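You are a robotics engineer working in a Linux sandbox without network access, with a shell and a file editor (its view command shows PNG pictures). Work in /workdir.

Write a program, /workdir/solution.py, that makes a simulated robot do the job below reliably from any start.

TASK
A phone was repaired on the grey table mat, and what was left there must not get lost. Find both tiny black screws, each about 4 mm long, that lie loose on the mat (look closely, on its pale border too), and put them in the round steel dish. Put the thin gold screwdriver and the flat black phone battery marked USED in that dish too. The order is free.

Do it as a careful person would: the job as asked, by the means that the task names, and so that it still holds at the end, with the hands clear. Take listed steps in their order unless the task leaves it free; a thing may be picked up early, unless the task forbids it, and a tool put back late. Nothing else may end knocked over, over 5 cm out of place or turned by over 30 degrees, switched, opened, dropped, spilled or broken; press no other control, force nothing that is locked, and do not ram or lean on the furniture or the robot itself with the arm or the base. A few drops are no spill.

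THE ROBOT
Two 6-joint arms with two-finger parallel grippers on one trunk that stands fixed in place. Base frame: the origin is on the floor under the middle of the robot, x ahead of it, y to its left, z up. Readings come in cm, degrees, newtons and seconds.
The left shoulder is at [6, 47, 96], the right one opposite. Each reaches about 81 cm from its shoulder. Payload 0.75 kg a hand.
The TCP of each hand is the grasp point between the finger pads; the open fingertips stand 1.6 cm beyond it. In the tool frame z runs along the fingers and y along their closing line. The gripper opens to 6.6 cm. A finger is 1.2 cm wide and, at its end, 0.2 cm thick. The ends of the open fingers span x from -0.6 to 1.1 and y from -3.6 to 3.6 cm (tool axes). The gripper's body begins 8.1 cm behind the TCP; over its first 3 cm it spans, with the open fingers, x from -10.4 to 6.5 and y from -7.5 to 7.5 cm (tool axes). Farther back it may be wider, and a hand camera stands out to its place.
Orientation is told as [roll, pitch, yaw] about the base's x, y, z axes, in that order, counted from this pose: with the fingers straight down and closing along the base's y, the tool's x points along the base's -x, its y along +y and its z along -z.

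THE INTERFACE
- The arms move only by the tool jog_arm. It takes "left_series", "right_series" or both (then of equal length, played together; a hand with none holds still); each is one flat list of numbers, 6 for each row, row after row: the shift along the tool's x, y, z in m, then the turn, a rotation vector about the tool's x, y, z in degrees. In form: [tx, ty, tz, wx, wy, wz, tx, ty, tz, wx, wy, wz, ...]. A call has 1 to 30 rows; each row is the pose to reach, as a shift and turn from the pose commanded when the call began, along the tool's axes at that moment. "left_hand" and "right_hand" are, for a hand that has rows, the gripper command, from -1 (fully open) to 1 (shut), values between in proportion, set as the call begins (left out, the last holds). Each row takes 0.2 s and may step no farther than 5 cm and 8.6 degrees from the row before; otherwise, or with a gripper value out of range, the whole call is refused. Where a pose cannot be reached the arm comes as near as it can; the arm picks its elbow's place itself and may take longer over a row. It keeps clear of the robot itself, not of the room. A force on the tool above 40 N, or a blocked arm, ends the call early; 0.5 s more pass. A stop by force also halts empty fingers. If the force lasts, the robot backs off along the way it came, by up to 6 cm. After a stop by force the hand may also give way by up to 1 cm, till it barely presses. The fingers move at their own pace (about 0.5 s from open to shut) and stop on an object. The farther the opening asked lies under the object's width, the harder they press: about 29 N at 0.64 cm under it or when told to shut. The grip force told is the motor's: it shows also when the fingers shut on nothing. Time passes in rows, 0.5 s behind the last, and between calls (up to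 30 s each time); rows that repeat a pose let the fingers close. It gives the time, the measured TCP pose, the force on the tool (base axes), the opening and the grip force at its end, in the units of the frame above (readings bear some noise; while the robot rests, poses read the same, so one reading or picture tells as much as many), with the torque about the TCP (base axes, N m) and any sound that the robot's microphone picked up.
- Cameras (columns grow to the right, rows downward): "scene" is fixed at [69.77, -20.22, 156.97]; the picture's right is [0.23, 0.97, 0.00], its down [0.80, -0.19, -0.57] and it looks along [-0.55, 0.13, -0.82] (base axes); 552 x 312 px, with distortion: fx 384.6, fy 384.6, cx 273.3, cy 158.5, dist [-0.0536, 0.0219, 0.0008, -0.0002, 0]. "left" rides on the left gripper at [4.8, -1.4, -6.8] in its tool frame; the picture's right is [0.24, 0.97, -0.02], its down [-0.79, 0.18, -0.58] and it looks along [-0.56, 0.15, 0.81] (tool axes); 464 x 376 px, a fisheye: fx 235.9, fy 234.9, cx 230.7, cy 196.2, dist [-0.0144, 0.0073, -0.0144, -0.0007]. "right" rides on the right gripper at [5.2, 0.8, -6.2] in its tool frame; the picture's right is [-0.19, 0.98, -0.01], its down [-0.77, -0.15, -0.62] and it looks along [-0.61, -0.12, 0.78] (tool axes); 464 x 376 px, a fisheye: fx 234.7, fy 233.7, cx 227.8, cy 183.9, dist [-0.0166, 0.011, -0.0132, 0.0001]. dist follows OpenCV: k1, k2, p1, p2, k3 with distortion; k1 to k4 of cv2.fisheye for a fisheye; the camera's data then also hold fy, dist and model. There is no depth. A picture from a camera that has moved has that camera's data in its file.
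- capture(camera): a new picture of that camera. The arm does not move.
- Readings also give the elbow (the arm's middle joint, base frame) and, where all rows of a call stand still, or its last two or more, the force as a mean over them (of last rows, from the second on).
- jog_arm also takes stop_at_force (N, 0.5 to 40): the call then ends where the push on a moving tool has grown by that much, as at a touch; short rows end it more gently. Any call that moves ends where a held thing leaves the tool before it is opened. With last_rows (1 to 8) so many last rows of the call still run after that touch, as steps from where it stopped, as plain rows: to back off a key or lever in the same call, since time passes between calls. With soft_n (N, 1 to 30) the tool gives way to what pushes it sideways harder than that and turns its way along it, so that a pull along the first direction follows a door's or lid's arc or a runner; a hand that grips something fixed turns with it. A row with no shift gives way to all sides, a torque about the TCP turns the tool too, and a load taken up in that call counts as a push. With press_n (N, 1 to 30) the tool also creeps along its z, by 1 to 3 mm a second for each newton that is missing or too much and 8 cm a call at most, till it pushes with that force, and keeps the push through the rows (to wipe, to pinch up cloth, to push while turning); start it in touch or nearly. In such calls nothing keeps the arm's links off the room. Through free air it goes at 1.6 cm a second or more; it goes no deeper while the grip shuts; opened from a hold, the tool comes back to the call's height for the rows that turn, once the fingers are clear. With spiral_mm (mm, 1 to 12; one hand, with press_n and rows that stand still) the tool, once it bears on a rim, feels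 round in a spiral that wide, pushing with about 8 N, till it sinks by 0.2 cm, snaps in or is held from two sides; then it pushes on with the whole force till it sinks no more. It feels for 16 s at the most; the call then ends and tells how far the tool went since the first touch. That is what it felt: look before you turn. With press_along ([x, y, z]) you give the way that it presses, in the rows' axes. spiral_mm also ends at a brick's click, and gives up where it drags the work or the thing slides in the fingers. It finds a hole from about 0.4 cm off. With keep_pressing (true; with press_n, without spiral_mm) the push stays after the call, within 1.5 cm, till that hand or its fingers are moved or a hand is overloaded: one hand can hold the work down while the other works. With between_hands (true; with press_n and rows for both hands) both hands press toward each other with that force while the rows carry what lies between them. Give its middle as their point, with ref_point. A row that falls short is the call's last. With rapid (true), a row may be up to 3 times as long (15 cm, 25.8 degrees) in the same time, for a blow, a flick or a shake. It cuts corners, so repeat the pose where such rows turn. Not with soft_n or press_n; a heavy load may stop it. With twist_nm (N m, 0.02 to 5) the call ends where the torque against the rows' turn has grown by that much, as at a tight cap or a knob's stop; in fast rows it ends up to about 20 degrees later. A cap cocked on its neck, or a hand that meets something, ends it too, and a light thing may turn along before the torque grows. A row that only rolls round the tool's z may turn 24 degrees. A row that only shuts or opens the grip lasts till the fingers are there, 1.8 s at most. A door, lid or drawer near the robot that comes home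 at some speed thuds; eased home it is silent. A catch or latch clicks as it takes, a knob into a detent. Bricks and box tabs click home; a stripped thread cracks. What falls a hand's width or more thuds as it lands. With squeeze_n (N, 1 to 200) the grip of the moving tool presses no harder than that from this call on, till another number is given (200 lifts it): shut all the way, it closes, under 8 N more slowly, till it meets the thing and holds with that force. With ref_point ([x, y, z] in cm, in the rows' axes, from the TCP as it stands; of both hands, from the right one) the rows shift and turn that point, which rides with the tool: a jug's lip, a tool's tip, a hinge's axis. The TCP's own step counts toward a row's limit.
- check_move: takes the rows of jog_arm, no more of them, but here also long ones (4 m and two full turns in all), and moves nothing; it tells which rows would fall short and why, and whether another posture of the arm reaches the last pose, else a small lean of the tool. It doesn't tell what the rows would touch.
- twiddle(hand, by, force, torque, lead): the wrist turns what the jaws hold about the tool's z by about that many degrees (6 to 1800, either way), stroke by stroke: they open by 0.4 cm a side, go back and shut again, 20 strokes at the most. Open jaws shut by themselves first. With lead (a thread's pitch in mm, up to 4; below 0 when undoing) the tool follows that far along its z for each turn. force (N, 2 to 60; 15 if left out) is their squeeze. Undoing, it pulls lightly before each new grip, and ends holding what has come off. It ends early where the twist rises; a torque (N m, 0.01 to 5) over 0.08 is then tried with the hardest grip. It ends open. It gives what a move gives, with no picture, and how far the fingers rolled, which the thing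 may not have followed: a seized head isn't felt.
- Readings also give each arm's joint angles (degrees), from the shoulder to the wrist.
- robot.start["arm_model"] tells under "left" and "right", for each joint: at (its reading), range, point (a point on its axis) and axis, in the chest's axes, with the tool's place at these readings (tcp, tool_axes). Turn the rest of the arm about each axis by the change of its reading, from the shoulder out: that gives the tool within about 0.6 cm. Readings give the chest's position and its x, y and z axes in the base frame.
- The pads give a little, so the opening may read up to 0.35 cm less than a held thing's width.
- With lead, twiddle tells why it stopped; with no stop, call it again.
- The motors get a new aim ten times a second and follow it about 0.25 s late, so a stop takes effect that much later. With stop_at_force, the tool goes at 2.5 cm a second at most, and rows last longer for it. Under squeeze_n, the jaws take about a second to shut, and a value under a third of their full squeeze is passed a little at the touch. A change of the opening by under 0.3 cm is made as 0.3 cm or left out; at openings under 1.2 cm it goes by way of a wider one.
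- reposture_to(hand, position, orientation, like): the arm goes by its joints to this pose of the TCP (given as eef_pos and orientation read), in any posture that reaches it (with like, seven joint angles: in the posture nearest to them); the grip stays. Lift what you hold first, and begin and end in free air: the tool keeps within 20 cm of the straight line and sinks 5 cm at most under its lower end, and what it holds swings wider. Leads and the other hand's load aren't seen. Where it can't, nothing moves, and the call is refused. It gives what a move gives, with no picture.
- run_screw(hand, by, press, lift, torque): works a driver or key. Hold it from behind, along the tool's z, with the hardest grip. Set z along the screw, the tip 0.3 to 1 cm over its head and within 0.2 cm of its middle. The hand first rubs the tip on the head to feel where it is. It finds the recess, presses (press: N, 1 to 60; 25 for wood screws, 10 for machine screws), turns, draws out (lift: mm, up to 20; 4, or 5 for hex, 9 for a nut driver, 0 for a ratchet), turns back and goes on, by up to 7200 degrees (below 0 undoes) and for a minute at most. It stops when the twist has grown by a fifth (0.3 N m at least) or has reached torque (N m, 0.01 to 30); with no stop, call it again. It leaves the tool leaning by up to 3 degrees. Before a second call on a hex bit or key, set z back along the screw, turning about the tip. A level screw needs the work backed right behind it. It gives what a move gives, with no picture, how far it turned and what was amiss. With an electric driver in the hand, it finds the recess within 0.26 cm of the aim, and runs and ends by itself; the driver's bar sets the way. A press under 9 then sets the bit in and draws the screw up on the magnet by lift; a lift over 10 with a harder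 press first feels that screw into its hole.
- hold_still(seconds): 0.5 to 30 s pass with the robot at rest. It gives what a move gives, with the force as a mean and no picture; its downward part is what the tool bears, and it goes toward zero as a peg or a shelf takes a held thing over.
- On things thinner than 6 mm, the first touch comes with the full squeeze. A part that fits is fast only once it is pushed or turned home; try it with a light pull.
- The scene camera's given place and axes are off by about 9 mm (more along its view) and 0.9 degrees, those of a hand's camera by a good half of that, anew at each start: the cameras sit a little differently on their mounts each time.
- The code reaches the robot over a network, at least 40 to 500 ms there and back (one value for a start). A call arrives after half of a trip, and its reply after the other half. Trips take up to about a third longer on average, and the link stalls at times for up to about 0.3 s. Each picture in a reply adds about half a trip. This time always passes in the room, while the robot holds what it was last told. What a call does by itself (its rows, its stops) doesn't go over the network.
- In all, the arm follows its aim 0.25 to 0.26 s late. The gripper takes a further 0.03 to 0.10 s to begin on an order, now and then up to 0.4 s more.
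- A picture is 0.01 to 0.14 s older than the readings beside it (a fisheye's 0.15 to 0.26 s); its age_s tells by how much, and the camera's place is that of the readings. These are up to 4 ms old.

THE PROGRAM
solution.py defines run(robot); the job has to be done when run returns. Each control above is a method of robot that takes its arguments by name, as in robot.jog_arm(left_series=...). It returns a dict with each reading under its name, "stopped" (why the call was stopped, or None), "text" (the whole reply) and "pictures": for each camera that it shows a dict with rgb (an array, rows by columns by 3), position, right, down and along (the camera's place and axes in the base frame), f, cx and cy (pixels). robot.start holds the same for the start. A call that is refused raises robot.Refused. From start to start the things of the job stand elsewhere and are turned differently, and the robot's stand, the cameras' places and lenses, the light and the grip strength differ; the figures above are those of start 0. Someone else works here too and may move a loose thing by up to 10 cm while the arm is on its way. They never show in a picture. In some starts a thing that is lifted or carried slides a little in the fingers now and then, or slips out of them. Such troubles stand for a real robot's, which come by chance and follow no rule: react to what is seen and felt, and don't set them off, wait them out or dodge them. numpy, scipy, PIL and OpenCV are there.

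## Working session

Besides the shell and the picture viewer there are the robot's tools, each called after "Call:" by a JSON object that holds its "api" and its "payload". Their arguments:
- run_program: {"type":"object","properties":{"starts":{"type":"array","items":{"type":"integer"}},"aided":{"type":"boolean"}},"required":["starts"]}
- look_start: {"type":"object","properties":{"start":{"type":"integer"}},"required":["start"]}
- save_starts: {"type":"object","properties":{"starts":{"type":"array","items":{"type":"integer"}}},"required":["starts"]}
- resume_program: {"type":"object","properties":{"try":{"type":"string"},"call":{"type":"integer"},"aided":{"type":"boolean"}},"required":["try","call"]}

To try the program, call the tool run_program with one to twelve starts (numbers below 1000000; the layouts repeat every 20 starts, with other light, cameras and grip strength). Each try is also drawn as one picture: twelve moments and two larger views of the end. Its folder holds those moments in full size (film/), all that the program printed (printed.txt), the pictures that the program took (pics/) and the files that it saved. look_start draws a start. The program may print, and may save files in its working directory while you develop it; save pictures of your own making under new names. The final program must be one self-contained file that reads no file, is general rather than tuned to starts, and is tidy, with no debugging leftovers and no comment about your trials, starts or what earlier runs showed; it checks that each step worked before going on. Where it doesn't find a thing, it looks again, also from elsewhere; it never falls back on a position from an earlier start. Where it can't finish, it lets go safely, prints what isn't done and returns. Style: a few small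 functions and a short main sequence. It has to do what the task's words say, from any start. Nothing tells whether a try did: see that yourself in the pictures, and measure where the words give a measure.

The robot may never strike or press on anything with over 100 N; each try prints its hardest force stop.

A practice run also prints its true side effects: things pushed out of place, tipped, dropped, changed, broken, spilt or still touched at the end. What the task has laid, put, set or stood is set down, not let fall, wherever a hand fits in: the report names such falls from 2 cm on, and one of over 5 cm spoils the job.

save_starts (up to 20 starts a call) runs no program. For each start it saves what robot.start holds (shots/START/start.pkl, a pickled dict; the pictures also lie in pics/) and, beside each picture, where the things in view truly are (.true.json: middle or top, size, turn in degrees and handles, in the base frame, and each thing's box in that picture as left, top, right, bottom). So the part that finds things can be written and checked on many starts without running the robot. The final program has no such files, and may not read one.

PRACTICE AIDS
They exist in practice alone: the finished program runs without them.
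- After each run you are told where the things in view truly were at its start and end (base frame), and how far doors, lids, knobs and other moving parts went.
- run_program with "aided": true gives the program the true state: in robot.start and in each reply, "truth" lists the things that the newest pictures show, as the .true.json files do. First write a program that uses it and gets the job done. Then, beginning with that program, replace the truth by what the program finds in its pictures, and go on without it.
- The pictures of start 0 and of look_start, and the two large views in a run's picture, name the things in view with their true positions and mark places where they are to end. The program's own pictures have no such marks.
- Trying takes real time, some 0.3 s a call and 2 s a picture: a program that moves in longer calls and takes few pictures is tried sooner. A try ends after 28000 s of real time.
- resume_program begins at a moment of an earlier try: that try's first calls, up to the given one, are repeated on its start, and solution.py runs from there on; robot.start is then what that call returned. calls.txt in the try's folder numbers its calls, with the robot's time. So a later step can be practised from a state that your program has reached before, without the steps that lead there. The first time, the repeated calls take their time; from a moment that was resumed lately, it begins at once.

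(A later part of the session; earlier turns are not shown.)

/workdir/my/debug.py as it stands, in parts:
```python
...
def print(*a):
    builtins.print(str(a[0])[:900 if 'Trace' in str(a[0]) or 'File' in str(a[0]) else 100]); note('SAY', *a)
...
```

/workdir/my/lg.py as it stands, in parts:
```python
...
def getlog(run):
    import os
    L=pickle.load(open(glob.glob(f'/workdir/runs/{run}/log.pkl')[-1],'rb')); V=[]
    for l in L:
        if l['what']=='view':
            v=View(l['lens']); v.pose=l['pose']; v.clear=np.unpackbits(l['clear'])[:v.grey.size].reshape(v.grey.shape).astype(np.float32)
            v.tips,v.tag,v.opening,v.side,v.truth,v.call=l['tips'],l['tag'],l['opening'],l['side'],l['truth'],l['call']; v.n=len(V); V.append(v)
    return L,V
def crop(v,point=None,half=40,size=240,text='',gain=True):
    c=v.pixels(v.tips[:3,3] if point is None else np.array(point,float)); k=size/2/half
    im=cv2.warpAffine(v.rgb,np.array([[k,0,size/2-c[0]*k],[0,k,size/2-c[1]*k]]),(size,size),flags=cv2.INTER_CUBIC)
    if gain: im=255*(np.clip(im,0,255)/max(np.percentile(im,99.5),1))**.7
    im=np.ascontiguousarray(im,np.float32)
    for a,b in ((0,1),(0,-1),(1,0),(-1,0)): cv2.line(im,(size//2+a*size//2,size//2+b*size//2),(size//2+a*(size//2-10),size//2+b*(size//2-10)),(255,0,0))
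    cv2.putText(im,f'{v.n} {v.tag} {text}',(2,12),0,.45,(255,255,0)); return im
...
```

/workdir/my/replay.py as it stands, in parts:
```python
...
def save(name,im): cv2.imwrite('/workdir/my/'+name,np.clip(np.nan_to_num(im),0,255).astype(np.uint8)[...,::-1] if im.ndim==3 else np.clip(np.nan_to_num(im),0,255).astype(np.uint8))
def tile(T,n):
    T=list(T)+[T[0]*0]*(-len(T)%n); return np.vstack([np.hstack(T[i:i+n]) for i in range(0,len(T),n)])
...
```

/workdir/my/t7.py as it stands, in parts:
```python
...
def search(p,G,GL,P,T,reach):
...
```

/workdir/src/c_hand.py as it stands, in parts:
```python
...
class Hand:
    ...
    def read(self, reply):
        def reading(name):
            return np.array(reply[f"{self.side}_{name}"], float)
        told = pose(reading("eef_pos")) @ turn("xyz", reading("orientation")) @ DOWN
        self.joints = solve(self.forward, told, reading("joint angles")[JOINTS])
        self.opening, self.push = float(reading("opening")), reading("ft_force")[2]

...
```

```bash
cd /workdir; n=$(grep -n -m1 'SAY the screw is not seen' runs/031_start6/trace.txt | cut -d: -f1); sed -n "$((n-58)),${n}p" runs/031_start6/trace.txt | grep -v -e 'locate' -e '  view' | sed 's/lag \[[^]]*\]//' | cut -c1-100; grep -B6 -m1 'SAY the battery is no' runs/031_start6/trace.txt | grep -e sight -e view; grep -n '  view' runs/031_start6/trace.txt | awk -F: -v n=$n '$1<n' | tail -9 | cut -c1-30; grep -B1 STOP runs/031_start6/trace.txt | grep call | sed 's/lag \[[^]]*\]//' | cut -c1-100
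```

```text
    call36 t80 r n19 [ -7.86 -25.85   6.83] tilt 0  el 78 fz 2.6 F 6 op 6.59 
again 9.93 [ -7.97 -25.73]
    call38 t83 r n8 [ -7.92 -25.61   6.77] tilt 0  el 78 fz 1.6 F 3 op 6.59 
    call39 t84 r n2 [ -7.91 -25.63   6.77] tilt 0  el 78 fz 2.0 F 2 op 3.31 G
    call40 t86 r n5 [ -7.65 -25.51   5.99] tilt 0  el 77 fz 3.1 F 6 op 3.31 
    call41 t88 r n5 [ -8.15 -25.75   4.94] tilt 0  el 79 fz 6.7 F 7 op 3.31 
speck 1 0.283 18.62 [ -7.95 -25.71]
    call43 t90 r n5 [ -8.1  -25.7    3.22] tilt 1  el 79 fz 4.6 F 6 op 3.31 
    call44 t91 r n4 [ -7.95 -25.63   2.46] tilt 0  el 80 fz 5.6 F 6 op 3.31 
speck 2 0.271 16.74 [ -7.92 -25.66]
    call46 t93 r n2 [ -7.93 -25.61   2.36] tilt 0  el 80 fz 3.4 F 4 op 1.6 G
    call47 t95 r n5 [ -8.03 -25.67   1.24] tilt 0  el 81 fz 6.6 F 7 op 1.6 
    call48 t96 r n4 [ -8.08 -25.76   0.21] tilt 1  el 81 fz 3.8 F 8 op 1.6 
    call49 t97 r n1 [ -8.13 -25.76   0.03] tilt 1  el 81 fz 3.5 F 19 op 1.6 
    call50 t98 r n1 [ -8.13 -25.75   0.02] tilt 1  el 80 fz 5.9 F 15 op 1.6 
    call51 t99 r n1 [ -8.14 -25.75   0.02] tilt 1  el 80 fz 5.9 F 13 op 1.6 
    call52 t100 r n1 [ -8.14 -25.75   0.02] tilt 1  el 80 fz 7.3 F 12 op 1.6 
    call53 t101 r n1 [ -8.13 -25.75   0.02] tilt 1  el 80 fz 8.7 F 13 op 1.6 
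    call54 t102 r n1 [ -8.13 -25.75   0.02] tilt 1  el 80 fz 7.3 F 15 op 1.6 
AIM screw [ 0.21  0.04 -0.02  0.52  0.59  0.35]
    call55 t104 r n2 [ -8.36 -25.33   0.02] tilt 1  el 80 fz 8.1 F 15 op 0.27 G
SOUND heard: thud, thud
    call56 t105 r n2 [ -8.33 -25.35   0.01] tilt 1  el 80 fz 9.4 F 15 op 0.0 G
    call57 t107 r n5 [ -8.67 -25.58   0.78] tilt 2  el 80 fz -9.7 F 10 op 0.0 
    call58 t108 r n4 [ -8.51 -25.49   1.44] tilt 1  el 80 fz -7.3 F 14 op 0.0 
    call59 t110 r n5 [ -8.23 -25.26   2.49] tilt 1  el 80 fz -8.3 F 9 op 0.0 
speck 1 0.008 0.58 [ -8.68 -25.94]
HELD screw 0.0
    call61 t113 r n5 [ -8.29 -25.29   3.85] tilt 1  el 79 fz -7.8 F 8 op 0.0 
    call62 t114 r n5 [ -8.21 -25.22   5.35] tilt 1  el 78 fz -9.0 F 9 op 0.0 
    call63 t120 r n22 [-8.02 -2.14  5.  ] tilt 19  el 42 fz 2.8 F 19 op 0.0 
sight dish 1 [-5.15  0.24  7.06  4.08] 0.34 0.59
    call65 t122 r n4 [-7.84 -2.03  4.51] tilt 20  el 42 fz 5.6 F 6 op 0.0 
    call66 t123 r n5 [-7.79 -1.97  3.03] tilt 20  el 43 fz 4.8 F 7 op 0.0 
    call67 t125 r n4 [-7.86 -2.01  2.32] tilt 20  el 44 fz 4.7 F 6 op 0.0 
    call68 t126 r n1 [-7.93 -2.1   1.89] tilt 20  el 44 fz 4.4 F 10 op 0.0 
    call69 t127 r n1 [-7.9  -2.05  1.77] tilt 20  el 44 fz 5.2 F 8 op 0.0 
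    call70 t128 r n1 [-7.91 -2.07  1.66] tilt 20  el 44 fz 5.1 F 5 op 0.0 
    call71 t128 r n1 [-7.87 -2.02  1.57] tilt 20  el 44 fz 5.1 F 5 op 0.0 
    call72 t129 r n1 [-7.84 -1.99  1.55] tilt 20  el 44 fz 10.6 F 17 op 0.0 
    call73 t130 r n1 [-7.83 -1.98  1.54] tilt 20  el 44 fz 10.8 F 15 op 0.0 
    call74 t131 r n1 [-7.83 -1.97  1.54] tilt 20  el 44 fz 9.5 F 14 op 0.0 
DOWN screw [-0.12  0.09 -0.02 -0.08 -0.17  0.04] 0.0
    call75 t133 r n2 [-7.93 -1.87  1.68] tilt 20  el 44 fz -0.8 F 23 op 1.6 G
    call76 t135 r n5 [-8.05 -2.02  2.56] tilt 19  el 43 fz -8.6 F 9 op 1.6 
    call77 t136 r n4 [-8.06 -2.06  2.78] tilt 19  el 43 fz -8.0 F 8 op 1.6 
    call78 t138 r n6 [-8.04 -2.02  4.82] tilt 20  el 43 fz -9.5 F 10 op 1.6 
    call80 t140 r n5 [-8.02 -1.99  6.39] tilt 20  el 42 fz -8.4 F 11 op 1.6 
    call81 t142 r n5 [-8.13 -2.12  7.41] tilt 20  el 41 fz -8.7 F 9 op 1.6 
speck 2 0.005 0.5 [-7.81 -1.32]
PLACED screw [-7.83 -1.97  1.54] None
SAY the screw is not seen in the dish where it was set down
sight battery 1 [ -8.72  -8.34 245.78   0.41] 0.44 1.0
  view97 call429 left m74 corr [-0.01 -0.01  0.01] ff True
sight battery 1 [ -8.72  -8.35 245.7    0.39] 0.44 1.0
38:  view10 call33 right m118 
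41:  view11 call35 right m40 c
43:  view12 call37 right m139 
49:  view13 call42 right m118 
53:  view14 call45 right m99 c
71:  view15 call60 right m83 c
77:  view16 call64 right m122 
94:  view17 call79 right m113 
97:  view18 call82 right m123 
    call297 t520 l n4 [14.06 -5.45  6.91] tilt 39  el 44 fz -7.0 F 7 op 6.55 
    call492 t895 l n6 [-8.99 -8.28  5.65] tilt 4  el 40 fz -9.3 F 10 op 6.59 
    call552 t1017 l n5 [-8.67 -8.13  3.21] tilt 4  el 41 fz -8.2 F 15 op 6.59 
    call554 t1020 l n5 [-8.47 -8.38  3.9 ] tilt 4  el 41 fz -2.9 F 24 op 6.59 
    call559 t1028 l n5 [-7.49 -7.07  9.83] tilt 4  el 38 fz -1.1 F 32 op 6.59 
    call681 t1273 l n7 [-8.9  -8.2   6.21] tilt 4  el 41 fz -9.4 F 11 op 6.59 
    call1591 t3005 l n4 [-8.96 -8.43  6.33] tilt 5  el 39 fz -3.0 F 3 op 6.59 
    call1786 t3389 l n6 [-9.1  -8.26  6.17] tilt 4  el 40 fz -9.4 F 10 op 6.59 
    call2691 t5142 l n5 [-9.01 -8.03  2.9 ] tilt 5  el 43 fz -8.5 F 10 op 6.59 
```

```bash
cd /workdir && cat my/x2.py; cd my; cat > t31.py <<'E'
import glob,re,numpy as np
np.set_printoptions(suppress=True,precision=2)
R=[]
for f in sorted(glob.glob('/workdir/runs/0*/trace.txt')):
    if int(f.split('/')[3][:3])<18: continue
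    L=[l for l in open(f).read().split('\n') if 'SOUND' not in l]
    for i,l in enumerate(L):
        if l.startswith('AIM screw '):
            P=lambda s:np.array(re.search(r'\[([^]]*)\]',s).group(1).split(),float)
            op=lambda s:float(re.search(r'op (\S+)',s).group(1))
            try: R.append((np.linalg.norm(P(L[i+1])-P(L[i-1])),*P(l)[[0,1,3]],op(L[i+1]),op(L[i+2]),op(L[i+3])))
            except Exception: pass
R=np.array(sorted(R)); print(len(R)); print('shift x y roll op1 op2 op3'); print(R)
E
python3 t31.py; python3 - <<'E'
from lg import *
L,V=getlog('031_start6')
save('a.png',tile([crop(V[n],[-7.92,-25.66,0.1],half=h,size=300) for n,h in ((12,30),(14,40),(15,40))]+[cv2.resize(V[97].rgb,(300,300))],4))
E
```

```text
# dev experiment: ways of shutting on a screw, mostly end to end
def _run(robot):
    bench = Bench(robot); survey(bench); bench.dish = find(bench, DISH); rng = np.random.default_rng(1)
    def g(o, s=200):
        hand.grip(o, s); log.append('%.2f/%.0f' % (hand.opening, CLOCK[2][hand.side + '_finger_force']))
    def v0(): g(0.3); g(0, 6)
    def v1(): g(0.02)
    def v2(): g(0.35); g(0.02, 5)
    place = None
    for n, variant in enumerate([v2] * 16 + [v1] * 16 + [v0] * 16):
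        if place is None:
            place = find_screw(bench); hand, tips = choose_grasp(bench, SCREW, place); grasp = inv(tips) @ lying(place)
            bench.use(hand); hand.cross(above(tips, LOW))
        place[2] = (-45, 45)[n % 2] + rng.uniform(-12, 12); log = []
        hand.go(above(lying(place) @ inv(grasp), 3.0), pace=4)
        if n % 16 == 0: hand.grip(1.6); variant(); note('VAR empty', variant.__name__, *log); log = []
        hand.grip(3.3); seen = sight(SCREW, [hand.look()], place); place = place if seen is None else seen
        hand.grip(1.6); hand.touch(lying(place) @ inv(grasp), 0.45); at = hand.tips()
        variant(); hand.rise(1.0); held = hand.opening
        note('VAR', variant.__name__, seen is not None, *log, '%.2f/%.0f' % (held, CLOCK[2][hand.side + '_finger_force']))
        with suppress(Trouble): hand.touch(at, 0.4)
        place[:2] = (hand.tips() @ grasp)[:2, 3]
        hand.grip(1.6); hand.rise(2.0)
        if held < 0.08: place = None; bench.tried[:] = 0
_command0 = _command
def _command(self, path, **o):
    with suppress(Stopped): _command0(self, path, **o)
59
shift x y roll op1 op2 op3
[[ 0.01 -0.05  0.04 -0.4   0.35  0.2   0.2 ]
 [ 0.01 -0.06 -0.    0.05  0.46  0.19  0.19]
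 [ 0.02  0.24 -0.03 -0.32  0.26  0.2   0.2 ]
 [ 0.02  0.03  0.07 -0.09  0.28  0.22  0.22]
 [ 0.03 -0.01 -0.01 -0.62  0.23  0.2   0.2 ]
 [ 0.04  0.26  0.07  0.04  0.43  0.2   0.2 ]
 [ 0.04 -0.04 -0.07 -0.13  0.28  0.19  0.19]
 [ 0.05  0.03 -0.   -0.04  0.27  0.16  0.16]
 [ 0.08  0.07 -0.07 -0.27  0.36  0.18  0.18]
 [ 0.09 -0.01 -0.03  0.39  0.42  0.21  0.21]
 [ 0.1   0.05 -0.05  0.11  0.39  0.2   0.2 ]
 [ 0.1   0.13  0.07 -0.18  0.39  0.39  0.2 ]
 [ 0.11  0.02 -0.03  0.32  0.26  0.2   0.2 ]
 [ 0.12 -0.05 -0.05  0.56  0.4   0.2   0.2 ]
 [ 0.12  0.07  0.02  0.01  0.3   0.17  0.2 ]
 [ 0.12 -0.15  0.07  0.23  0.23  0.2   0.2 ]
 [ 0.12  0.09  0.09  0.73  0.23  0.2   0.2 ]
 [ 0.13 -0.07  0.01 -1.42  0.41  0.2   0.2 ]
 [ 0.13 -0.04 -0.04 -1.05  0.28  0.22  0.22]
 [ 0.14  0.01 -0.   -0.22  0.27  0.2   0.2 ]
 [ 0.14  0.06  0.02  0.86  0.26  0.06  0.  ]
 [ 0.16  0.05  0.    0.91  0.42  0.2   0.2 ]
 [ 0.18 -0.02  0.01 -0.94  0.34  0.31  0.31]
 [ 0.18 -0.02  0.   -0.28  0.23  0.2   0.2 ]
 [ 0.2   0.12 -0.01 -0.3   0.25  0.2   0.2 ]
 [ 0.2  -0.03 -0.04 -0.07  0.34  0.34  0.34]
 [ 0.2  -0.03 -0.02  0.17  0.41  0.1   0.1 ]
 [ 0.2   0.08  0.06  0.13  0.23  0.19  0.19]
 [ 0.2   0.07  0.02 -0.06  0.27  0.17  0.17]
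 [ 0.2   0.19  0.07  0.28  0.24  0.3   0.3 ]
 [ 0.2  -0.09  0.02 -0.38  0.32  0.32  0.19]
 [ 0.21 -0.07  0.01  0.34  0.45  0.42  0.3 ]
 [ 0.22  0.09  0.01  0.44  0.32  0.32  0.32]
 [ 0.23  0.    0.02 -0.45  0.36  0.34  0.32]
 [ 0.23 -0.01 -0.14  0.78  0.26  0.2   0.2 ]
 [ 0.24  0.08 -0.05 -0.04  0.44  0.18  0.18]
 [ 0.25  0.04  0.   -0.59  0.27  0.34  0.34]
 [ 0.25 -0.34  0.11 -0.95  0.42  0.    0.  ]
 [ 0.26  0.06  0.13 -0.52  0.24  0.18  0.18]
 [ 0.26  0.09 -0.01 -0.76  0.31  0.2   0.2 ]
 [ 0.27  0.02  0.08 -0.57  0.34  0.3   0.3 ]
 [ 0.28 -0.04  0.03  0.07  0.33  0.33  0.33]
 [ 0.28  0.04  0.02 -0.48  0.51  0.33  0.33]
 [ 0.28  0.01 -0.02 -0.14  0.35  0.35  0.35]
 [ 0.29  0.   -0.04 -0.23  0.34  0.34  0.34]
 [ 0.29  0.01  0.09 -0.95  0.33  0.33  0.3 ]
 [ 0.29  0.05  0.01 -0.23  0.28  0.33  0.33]
 [ 0.3   0.04  0.05 -0.71  0.26  0.21  0.21]
 [ 0.31  0.05 -0.11 -0.5   0.42  0.29  0.29]
 [ 0.32  0.15 -0.01  0.32  0.41  0.31  0.31]
 [ 0.34  0.32 -0.11 -0.38  0.41  0.2   0.2 ]
 [ 0.34 -0.06 -0.02  0.6   0.5   0.02  0.02]
 [ 0.35  0.06  0.06 -0.73  0.32  0.2   0.21]
 [ 0.37 -0.01 -0.05  0.1   0.42  0.26  0.27]
 [ 0.38 -0.04 -0.04  0.35  0.45  0.2   0.2 ]
 [ 0.41  0.16  0.05 -0.5   0.32  0.32  0.32]
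 [ 0.42 -0.02  0.02 -0.45  0.35  0.27  0.27]
 [ 0.47 -0.04  0.04 -0.37  0.26  0.2   0.2 ]
 [ 0.48  0.21  0.04  0.52  0.27  0.    0.  ]]
```

View /workdir/my/a.png

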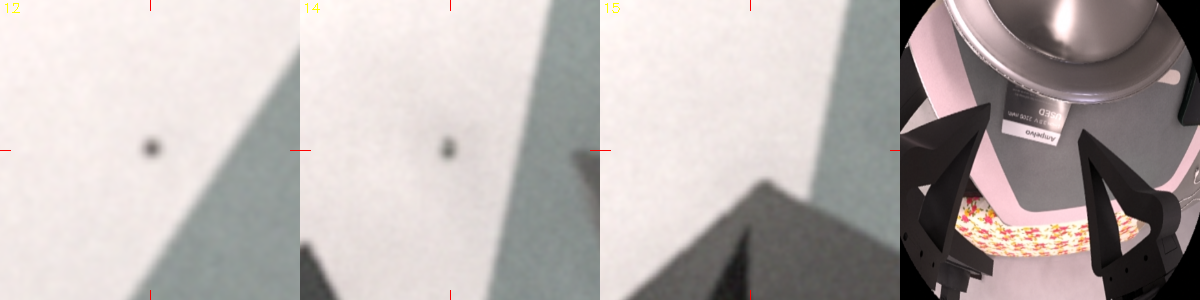

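```bash
cd /workdir && ls src my && wc -l src/*.py && cat build.sh
```

```text
my:
a.png
b.png
base.py
calib.pkl
cam.py
debug.py
dev.py
dv.py
end.py
final_ctx4.py
final_ctx5a.py
find0.py
fit0.py
kin.py
lg.py
m_left0.png
m_left1.png
m_right0.png
m_right1.png
m_scene0.png
m_scene1.png
mat.npy
replay.py
rows.pkl
src_ctx2
src_ctx3
src_ctx4
src_ctx5
sub.py
t1.py
t10.py
t11.py
t12.py
t13.py
t14.py
t15.py
t16.py
t17.py
t18.py
t19.py
t2.py
t20.py
t21.py
t22.py
t23.py
t3.py
t30.py
t31.py
t32.py
t33.py
t34.py
t4.py
t40.py
t41.py
t42.py
t43.py
t44.py
t45.py
t46.py
t47.py
t48.py
t49.py
t5.py
t50.py
t6.py
t7.py
t8.py
tr.py
v25.py
v25b.py
v25c.py
v26.py
v28.py
views.pkl
x1.py
x2.py
x3.py
x4.py
x5.py
x6.py
x7.py
x8.py

src:
a_geometry.py
b_views.py
c_hand.py
d_things.py
e_plan.py
f_job.py
  141 src/a_geometry.py
  166 src/b_views.py
  279 src/c_hand.py
  125 src/d_things.py
  100 src/e_plan.py
  324 src/f_job.py
 1135 total
#!/bin/bash
cd /workdir
if [ "$1" = final ]; then cat src/*.py | grep -v '  # dev$' > solution.py
else cat src/*.py my/debug.py $1 > solution.py; fi
python3 -m pyflakes solution.py 2>/dev/null; python3 -c "import ast;ast.parse(open('/workdir/solution.py').read())"; wc -l solution.py
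cat src/*.py | grep -v '  # dev$' | awk 'length>120{print "LONG: " $0}'
```

```bash
cd /workdir && cat src/a_geometry.py src/b_views.py
```

```text
"""Put two tiny screws, a used battery and a screwdriver from a table mat into a steel dish.

The print on the mat tells where each picture was truly taken, and the outline of the fingers tells
where they truly stand before their camera. So all work is done in the mat's frame: cm and degrees,
origin in the middle of its top, x across it, y along it, z up. Poses are 4 x 4 matrices.
"""
from collections import namedtuple
from contextlib import suppress
from copy import copy
from itertools import product

import cv2
import numpy as np
from numpy.linalg import inv, norm
from scipy import fft, ndimage
from scipy.optimize import lsq_linear
from scipy.spatial.transform import Rotation

TABLE_HEIGHTS = (77.0, 72.0, 82.0)        # first guesses only; the height is measured
MAT, PANEL = (19.5, 29.7), (14.25, 24.7)  # half sizes of the mat and of its grey panel
HIGH, LOW, CLEAR = 17.0, 7.0, 6.3         # the fingertips' heights for an overview, a close look and crossing the mat
OVER_RIM = 1.1                            # how much higher than the dish a thing is carried
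DISH_LEEWAY = 4.2                         # how far the dish may be drawn from its place
FULL_OPENING = 6.6


# ---------------------------------------------------------------- geometry

def pose(position=(0, 0, 0), axes=np.eye(3)):
    matrix = np.eye(4)
    matrix[:3, :3], matrix[:3, 3] = axes, position
    return matrix


def turn(axes, degrees):
    return pose(axes=Rotation.from_euler(axes, degrees, degrees=True).as_matrix())


def nudge(change):
    """The pose for six numbers: a shift and a rotation vector."""
    return pose(change[:3], cv2.Rodrigues(np.radians(change[3:]))[0])


def twist(matrix):
    """The six numbers of a pose, as nudge takes them."""
    return np.r_[matrix[:3, 3], Rotation.from_matrix(matrix[:3, :3]).as_rotvec(degrees=True)]


def lying(place, height=0.0):
    """The pose of something level at (x, y, yaw)."""
    return nudge([place[0], place[1], height, 0, 0, place[2]])


def raised(matrix, height):
    return pose([0, 0, height]) @ matrix


def above(matrix, height):
    """The pose, raised if it is lower than this height."""
    return raised(matrix, max(height - matrix[2, 3], 0))


def moved(matrix, points):
    return np.asarray(points) @ matrix[:3, :3].T + matrix[:3, 3]


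def edges(corners, step):
    """Short pieces (n x 2 x 3) along a line of corners; seen by a camera, the paler side is on their right."""
    corners = np.asarray(corners, float)
    run = np.r_[0, np.cumsum(norm(np.diff(corners, axis=0), axis=1))]
    at = np.arange(step / 2, run[-1] - 0.02, step)[:, None] + [0, 0.02]
    return np.dstack([np.interp(at, run, column) for column in corners.T])


def oval(x, y, half_x, half_y, z=0.0, step=0.4):
    angle = np.radians(np.arange(0, 361, 2))
    return edges(np.c_[x + half_x * np.cos(angle), y + half_y * np.sin(angle), z + 0 * angle], step)


def oblong(half_x, half_y, radius, z=0.0, step=0.4):
    angle = np.radians(np.arange(0.5, 361))
    rays = np.c_[np.cos(angle), np.sin(angle)]
    return edges(np.c_[np.sign(rays) * [half_x - radius, half_y - radius] + radius * rays, z + 0 * angle], step)


def beyond(xy, half, radius=0.0):
    """How far points lie outside a rounded oblong about the origin; negative inside."""
    over = np.abs(xy) - np.subtract(half, radius)
    return norm(np.maximum(over, 0), axis=-1) + np.minimum(over.max(axis=-1), 0) - radius


def mat_print():
    """Edges of the mat's print: the grey panel and, on it, a plate, a spoon and a fork's handle."""
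    bowl = oval(-2.88, 5.66, 2.16, -1.62)
    handles = [edges([[2.9 + 1.6 * side, y - side * half, 0], [2.9 - 1.6 * side, y - side * half, 0]], 0.4)
               for y, half in ((5.69, 0.6), (-6.96, 0.55)) for side in (1, -1)]
    return np.vstack([oblong(*PANEL, 2.3), oval(1.03, -0.5, 3.66, -3.68), bowl[bowl[:, 0, 0] < -1.2], *handles])


def finger_edges(opening):
    """The outline of both fingers as their camera sees it, in the fingertips' frame."""
    lines = [([[-2.44, 0.53, -5.5], [-0.54, 0.015, -0.15]], 0.25), ([[-0.41, 0, 0], [0.44, 0, 0]], 0.085),
             ([[0.5, 0.25, -0.08], [1.09, 1.505, -3.0]], 0.18)]
    return np.vstack([edges((np.add(ends, [0, opening / 2, 0]) * [1, side, 1])[::-side], step)
                      for ends, step in lines for side in (1, -1)])


def finger_hulls(opening):
    """Points round each of the two fingers (2 x n x 3), in the fingertips' frame."""
    one = [[x, opening / 2 + y, -up] for up in np.arange(0, 6.1, 0.5)
           for x in (-0.5 - 0.36 * up, 0.5 + 0.2 * up + 0.45 * max(up - 3.5, 0)) for y in (0, 0.22 + 0.43 * up)]
    return np.array([one, np.multiply(one, [1, -1, 1])])


def hand_points(opening):
    """Points round the fingers, the gripper's body and its camera, in the fingertips' frame."""
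    return np.vstack([*finger_hulls(opening), *product((-3.5, 3), (-7.5, -4, 0, 4, 7.5), [-9.7]),
                      *product((-11.5, -7), (-2.5, 2.5), [-9.7]), *product((3.5, 6.8), (-3.5, 0, 3.5), [-7.0])])


PRINT = mat_print()
DOWN = turn("y", 180)            # fingers straight down
TIPS = pose([0.37, 0, 1.66])     # the middle between the fingers' ends, from the TCP


class Grid:
    """A raster of square cells on a level plane; rows run along x."""

    def __init__(self, low, high, cell):
        self.low, self.cell = np.array(low, float), cell
        self.xy = np.dstack(np.meshgrid(*(np.arange(a, b, cell) for a, b in zip(low, high)), indexing="ij"))
        self.shape = self.xy.shape[:2]

    def points(self, z):
        return np.dstack([self.xy, np.full(self.shape, z)])

    def peak(self, values):
        at = np.unravel_index(np.argmax(values), self.shape)
        return values[at], self.xy[at]


# ---------------------------------------------------------------- pictures

def blurred(image, sigma):
    return cv2.GaussianBlur(image.astype(np.float32), (0, 0), sigma)


def slopes(image):
    return np.dstack([cv2.Sobel(image, cv2.CV_32F, *order) / 8 for order in ((1, 0), (0, 1))])


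def sample(image, pixels, outside=0.0, how=cv2.INTER_LINEAR):
    return cv2.remap(image, pixels.astype(np.float32), None, how, borderValue=(outside,) * 4)


class View:
    """A picture with its lens and the pose of its camera."""

    def __init__(self, picture):
        self.lens = picture
        self.rgb = np.asarray(picture["rgb"], np.float32)
        self.grey = blurred(self.rgb @ [0.5, 0.25, 0.25], 0.8)
        axes = np.c_[picture["right"], picture["down"], picture["along"]]
        self.told = self.pose = pose(picture["position"], Rotation.from_matrix(axes).as_matrix())
        self.clear = np.ones(self.grey.shape, np.float32)    # 0 where the hand or the lens mount hides the room

    def golden(self):
        """The same view, in which gold is pale and all else is dark."""
        view, smooth = copy(self), blurred(self.rgb, 0.8) + 8
        view.grey = blurred(np.minimum(100 * smooth[..., 1] / smooth[..., 2], 145), 0.6)
        return view

    def stark(self):
        """The same view, with faint edges made stronger."""
        view = copy(self)
        view.grey = 400 * (self.grey / np.median(self.grey)) ** 2
        return view

    def image_of(self, points):
        """Pixels of points in the camera's own frame; far outside the picture where the lens doesn't reach."""
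        x, y, z = np.moveaxis(points, -1, 0)
        k, off_axis = self.lens["dist"], np.hypot(x, y) + 1e-9
        angle = np.arctan2(off_axis, z)
        if self.lens["model"] == "fisheye":
            radius, limit = angle * np.polyval([k[3], k[2], k[1], k[0], 1], angle ** 2), 1.4
        else:
            radius, limit = np.tan(angle) * np.polyval([k[4], k[1], k[0], 1], np.tan(angle) ** 2), 0.95
        scale = np.where(angle < limit, radius, 4.0) / off_axis
        return np.stack([self.lens["cx"] + self.lens["f"] * x * scale,
                         self.lens["cy"] + self.lens["fy"] * y * scale], axis=-1)

    def pixels(self, points):
        return self.image_of(moved(inv(self.pose), points))

    def from_above(self, image, grid, z):
        """An image of this view laid onto a grid at height z; NaN where it isn't seen."""
        pixels = self.pixels(grid.points(z))
        flat = sample(image, pixels, np.nan)
        flat[sample(self.clear, pixels) < 0.99] = np.nan
        return flat

    def cover(self, solids, margin):
        """Mask of the pixels that convex solids hide."""
        mask = np.zeros(self.grey.shape, np.uint8)
        for points in solids:
            cv2.fillConvexPoly(mask, cv2.convexHull(np.round(self.pixels(points)).astype(np.int32)), 1)
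        return cv2.dilate(mask, np.ones((2 * margin + 1,) * 2, np.uint8)) > 0


def photograph(robot, camera):
    return View(robot.capture(camera=camera)["pictures"][camera])


def nearest_edges(view, pieces, reach, sided):
    """Look across each piece (in pixels) for a parallel edge. Gives the normals, the distances and which were found."""
    along = pieces[:, 1] - pieces[:, 0]
    along /= norm(along, axis=1, keepdims=True) + 1e-9
    normal = along[:, ::-1] * [-1, 1]
    offsets = np.arange(-np.ceil(reach) - 1, np.ceil(reach) + 1.1, 0.5)
    pixels = pieces[:, :1] + offsets[:, None] * normal[:, None]
    slope = sample(slopes(view.grey), pixels, how=cv2.INTER_CUBIC)
    across, aslant = np.einsum("nok,nk->no", slope, normal), np.einsum("nok,nk->no", slope, along)
    across = across if sided else np.abs(across)
    contrast = across / (sample(view.grey, pixels) + 20) * (sample(view.clear, pixels) > 0.99)
    before, here, after = across[:, :-2], across[:, 1:-1], across[:, 2:]
    crest = ((contrast > 0.03) & (np.abs(aslant) < 0.35 * across))[:, 1:-1] & (here >= before) & (here > after)
    merit = crest * (np.minimum(contrast, 0.15) * np.exp(-(offsets / reach) ** 2))[:, 1:-1]
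    best = np.arange(len(pieces)), merit.argmax(axis=1)
    fine = (before - after)[best] / np.minimum((before - 2 * here + after)[best], -1e-6) / 4
    return normal, offsets[best[1] + 1] + fine, merit[best] > 0


Fit = namedtuple("Fit", "values covariance matched")


def fit_edges(view, outline, prior, covariance, sided=True, first=None):
    """Refine the values for which outline(values), edges in the camera's frame, lies on the picture's edges."""
    values, firmness = np.array(prior if first is None else first, float), inv(covariance)
    reach = None
    for _ in range(10):
        pieces = view.image_of(outline(values))
        shifts = np.dstack([(view.image_of(outline(values + step)[:, 0]) - pieces[:, 0]) / 0.01
                            for step in 0.01 * np.eye(len(values))])
        inside = sample(view.clear, pieces[:, :1])[:, 0] > 0
        if not inside.any():
            return Fit(np.array(prior, float), covariance, inside)
        if reach is None:
            doubt = np.sqrt(np.einsum("nki,ij,nkj->n", shifts[inside], covariance, shifts[inside]))
            reach = np.clip(1.5 * np.median(doubt), 4, 35)
        normal, gap, found = nearest_edges(view, pieces, reach, sided)
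        effect, step = np.einsum("nk,nki->ni", normal, shifts) * inside[:, None], np.zeros(len(values))
        for scale in (reach, reach / 2, reach / 3):
            weight = found * inside / (scale * (1 + ((gap - effect @ step) / scale) ** 2)) ** 2
            total = effect.T * weight @ effect + firmness
            step = np.linalg.solve(total, effect.T @ (weight * gap) - firmness @ (values - prior))
        values, reach = values + step, max(0.7 * reach, 2)
    return Fit(values, inv(total), found & inside & (np.abs(gap - effect @ step) < 0.8))


def edge_field(view, grid, z, order):
    """Directions of a view's edges on a grid, as complex numbers; order 2 forgets which side is the paler one."""
    flat = view.from_above(np.log(view.grey + 20), grid, z)
    slope = np.nan_to_num(slopes(flat)) @ [1j, 1]
    return np.minimum(np.abs(slope) / 0.1, 1) * np.exp(1j * order * np.angle(slope))


def match_outlines(field, grid, outlines, order):
    """For each outline, a map of how well it agrees with an edge field when centred on each cell."""
    size = [fft.next_fast_len(n + int(np.abs(outlines[0]).max() / grid.cell) + 8) for n in grid.shape]
    spectrum = fft.fft2(ndimage.gaussian_filter(field, 1.0), size)
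    for outline in outlines:
        stencil = np.zeros(size, complex)
        normals = np.angle((outline[:, 1, :2] - outline[:, 0, :2]) @ [-1j, 1])
        np.add.at(stencil, tuple(np.round(outline[:, 0, :2] / grid.cell).astype(int).T), np.exp(1j * order * normals))
        yield fft.ifft2(spectrum * fft.fft2(stencil).conj()).real[:grid.shape[0], :grid.shape[1]] / len(outline)


def guess_mats(views, height):
    """The likeliest poses of the mat (base frame): by each view alone, and by all together."""
    grid, yaws = Grid((-10, -130), (130, 130), 0.7), range(0, 360, 4)
    outlines = [moved(turn("z", yaw), PRINT) for yaw in yaws]
    fields = [edge_field(view, grid, height, 1) for view in views]
    for field in [*fields, ndimage.gaussian_filter(sum(fields), 1.2)]:
        peaks = [(*grid.peak(scores), yaw) for scores, yaw in zip(match_outlines(field, grid, outlines, 1), yaws)]
        for _ in range(3):
            _, xy, yaw = max(peaks, key=lambda peak: peak[0])
            peaks = [(score * (norm(other - xy) > 8), other, angle) for score, other, angle in peaks]
            yield from (lying([*xy, yaw + flip], height) for flip in (0, 180))


def find_mat(views):
    """The mat's pose in the base frame, on which the views agree best, or None."""
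    doubt = np.diag([2.0, 2.0, 2.0, 2.0, 2.0, 4.0]) ** 2
    for height in TABLE_HEIGHTS:
        rated = []
        for guess in guess_mats(views, height):
            fits = [fit_edges(view, lambda x: moved(inv(view.told) @ guess @ nudge(x), PRINT), np.zeros(6), doubt)
                    for view in views]
            support = [max(fit.matched.sum() - 50, 1e-3) for fit in fits]
            change = np.average([fit.values for fit in fits], axis=0, weights=support)
            rated.append((sum(support), guess @ lying(change[[0, 1, 5]], change[2])))
        support, mat = max(rated, key=lambda entry: entry[0])
        if support > 230:
            return mat
    return None
```

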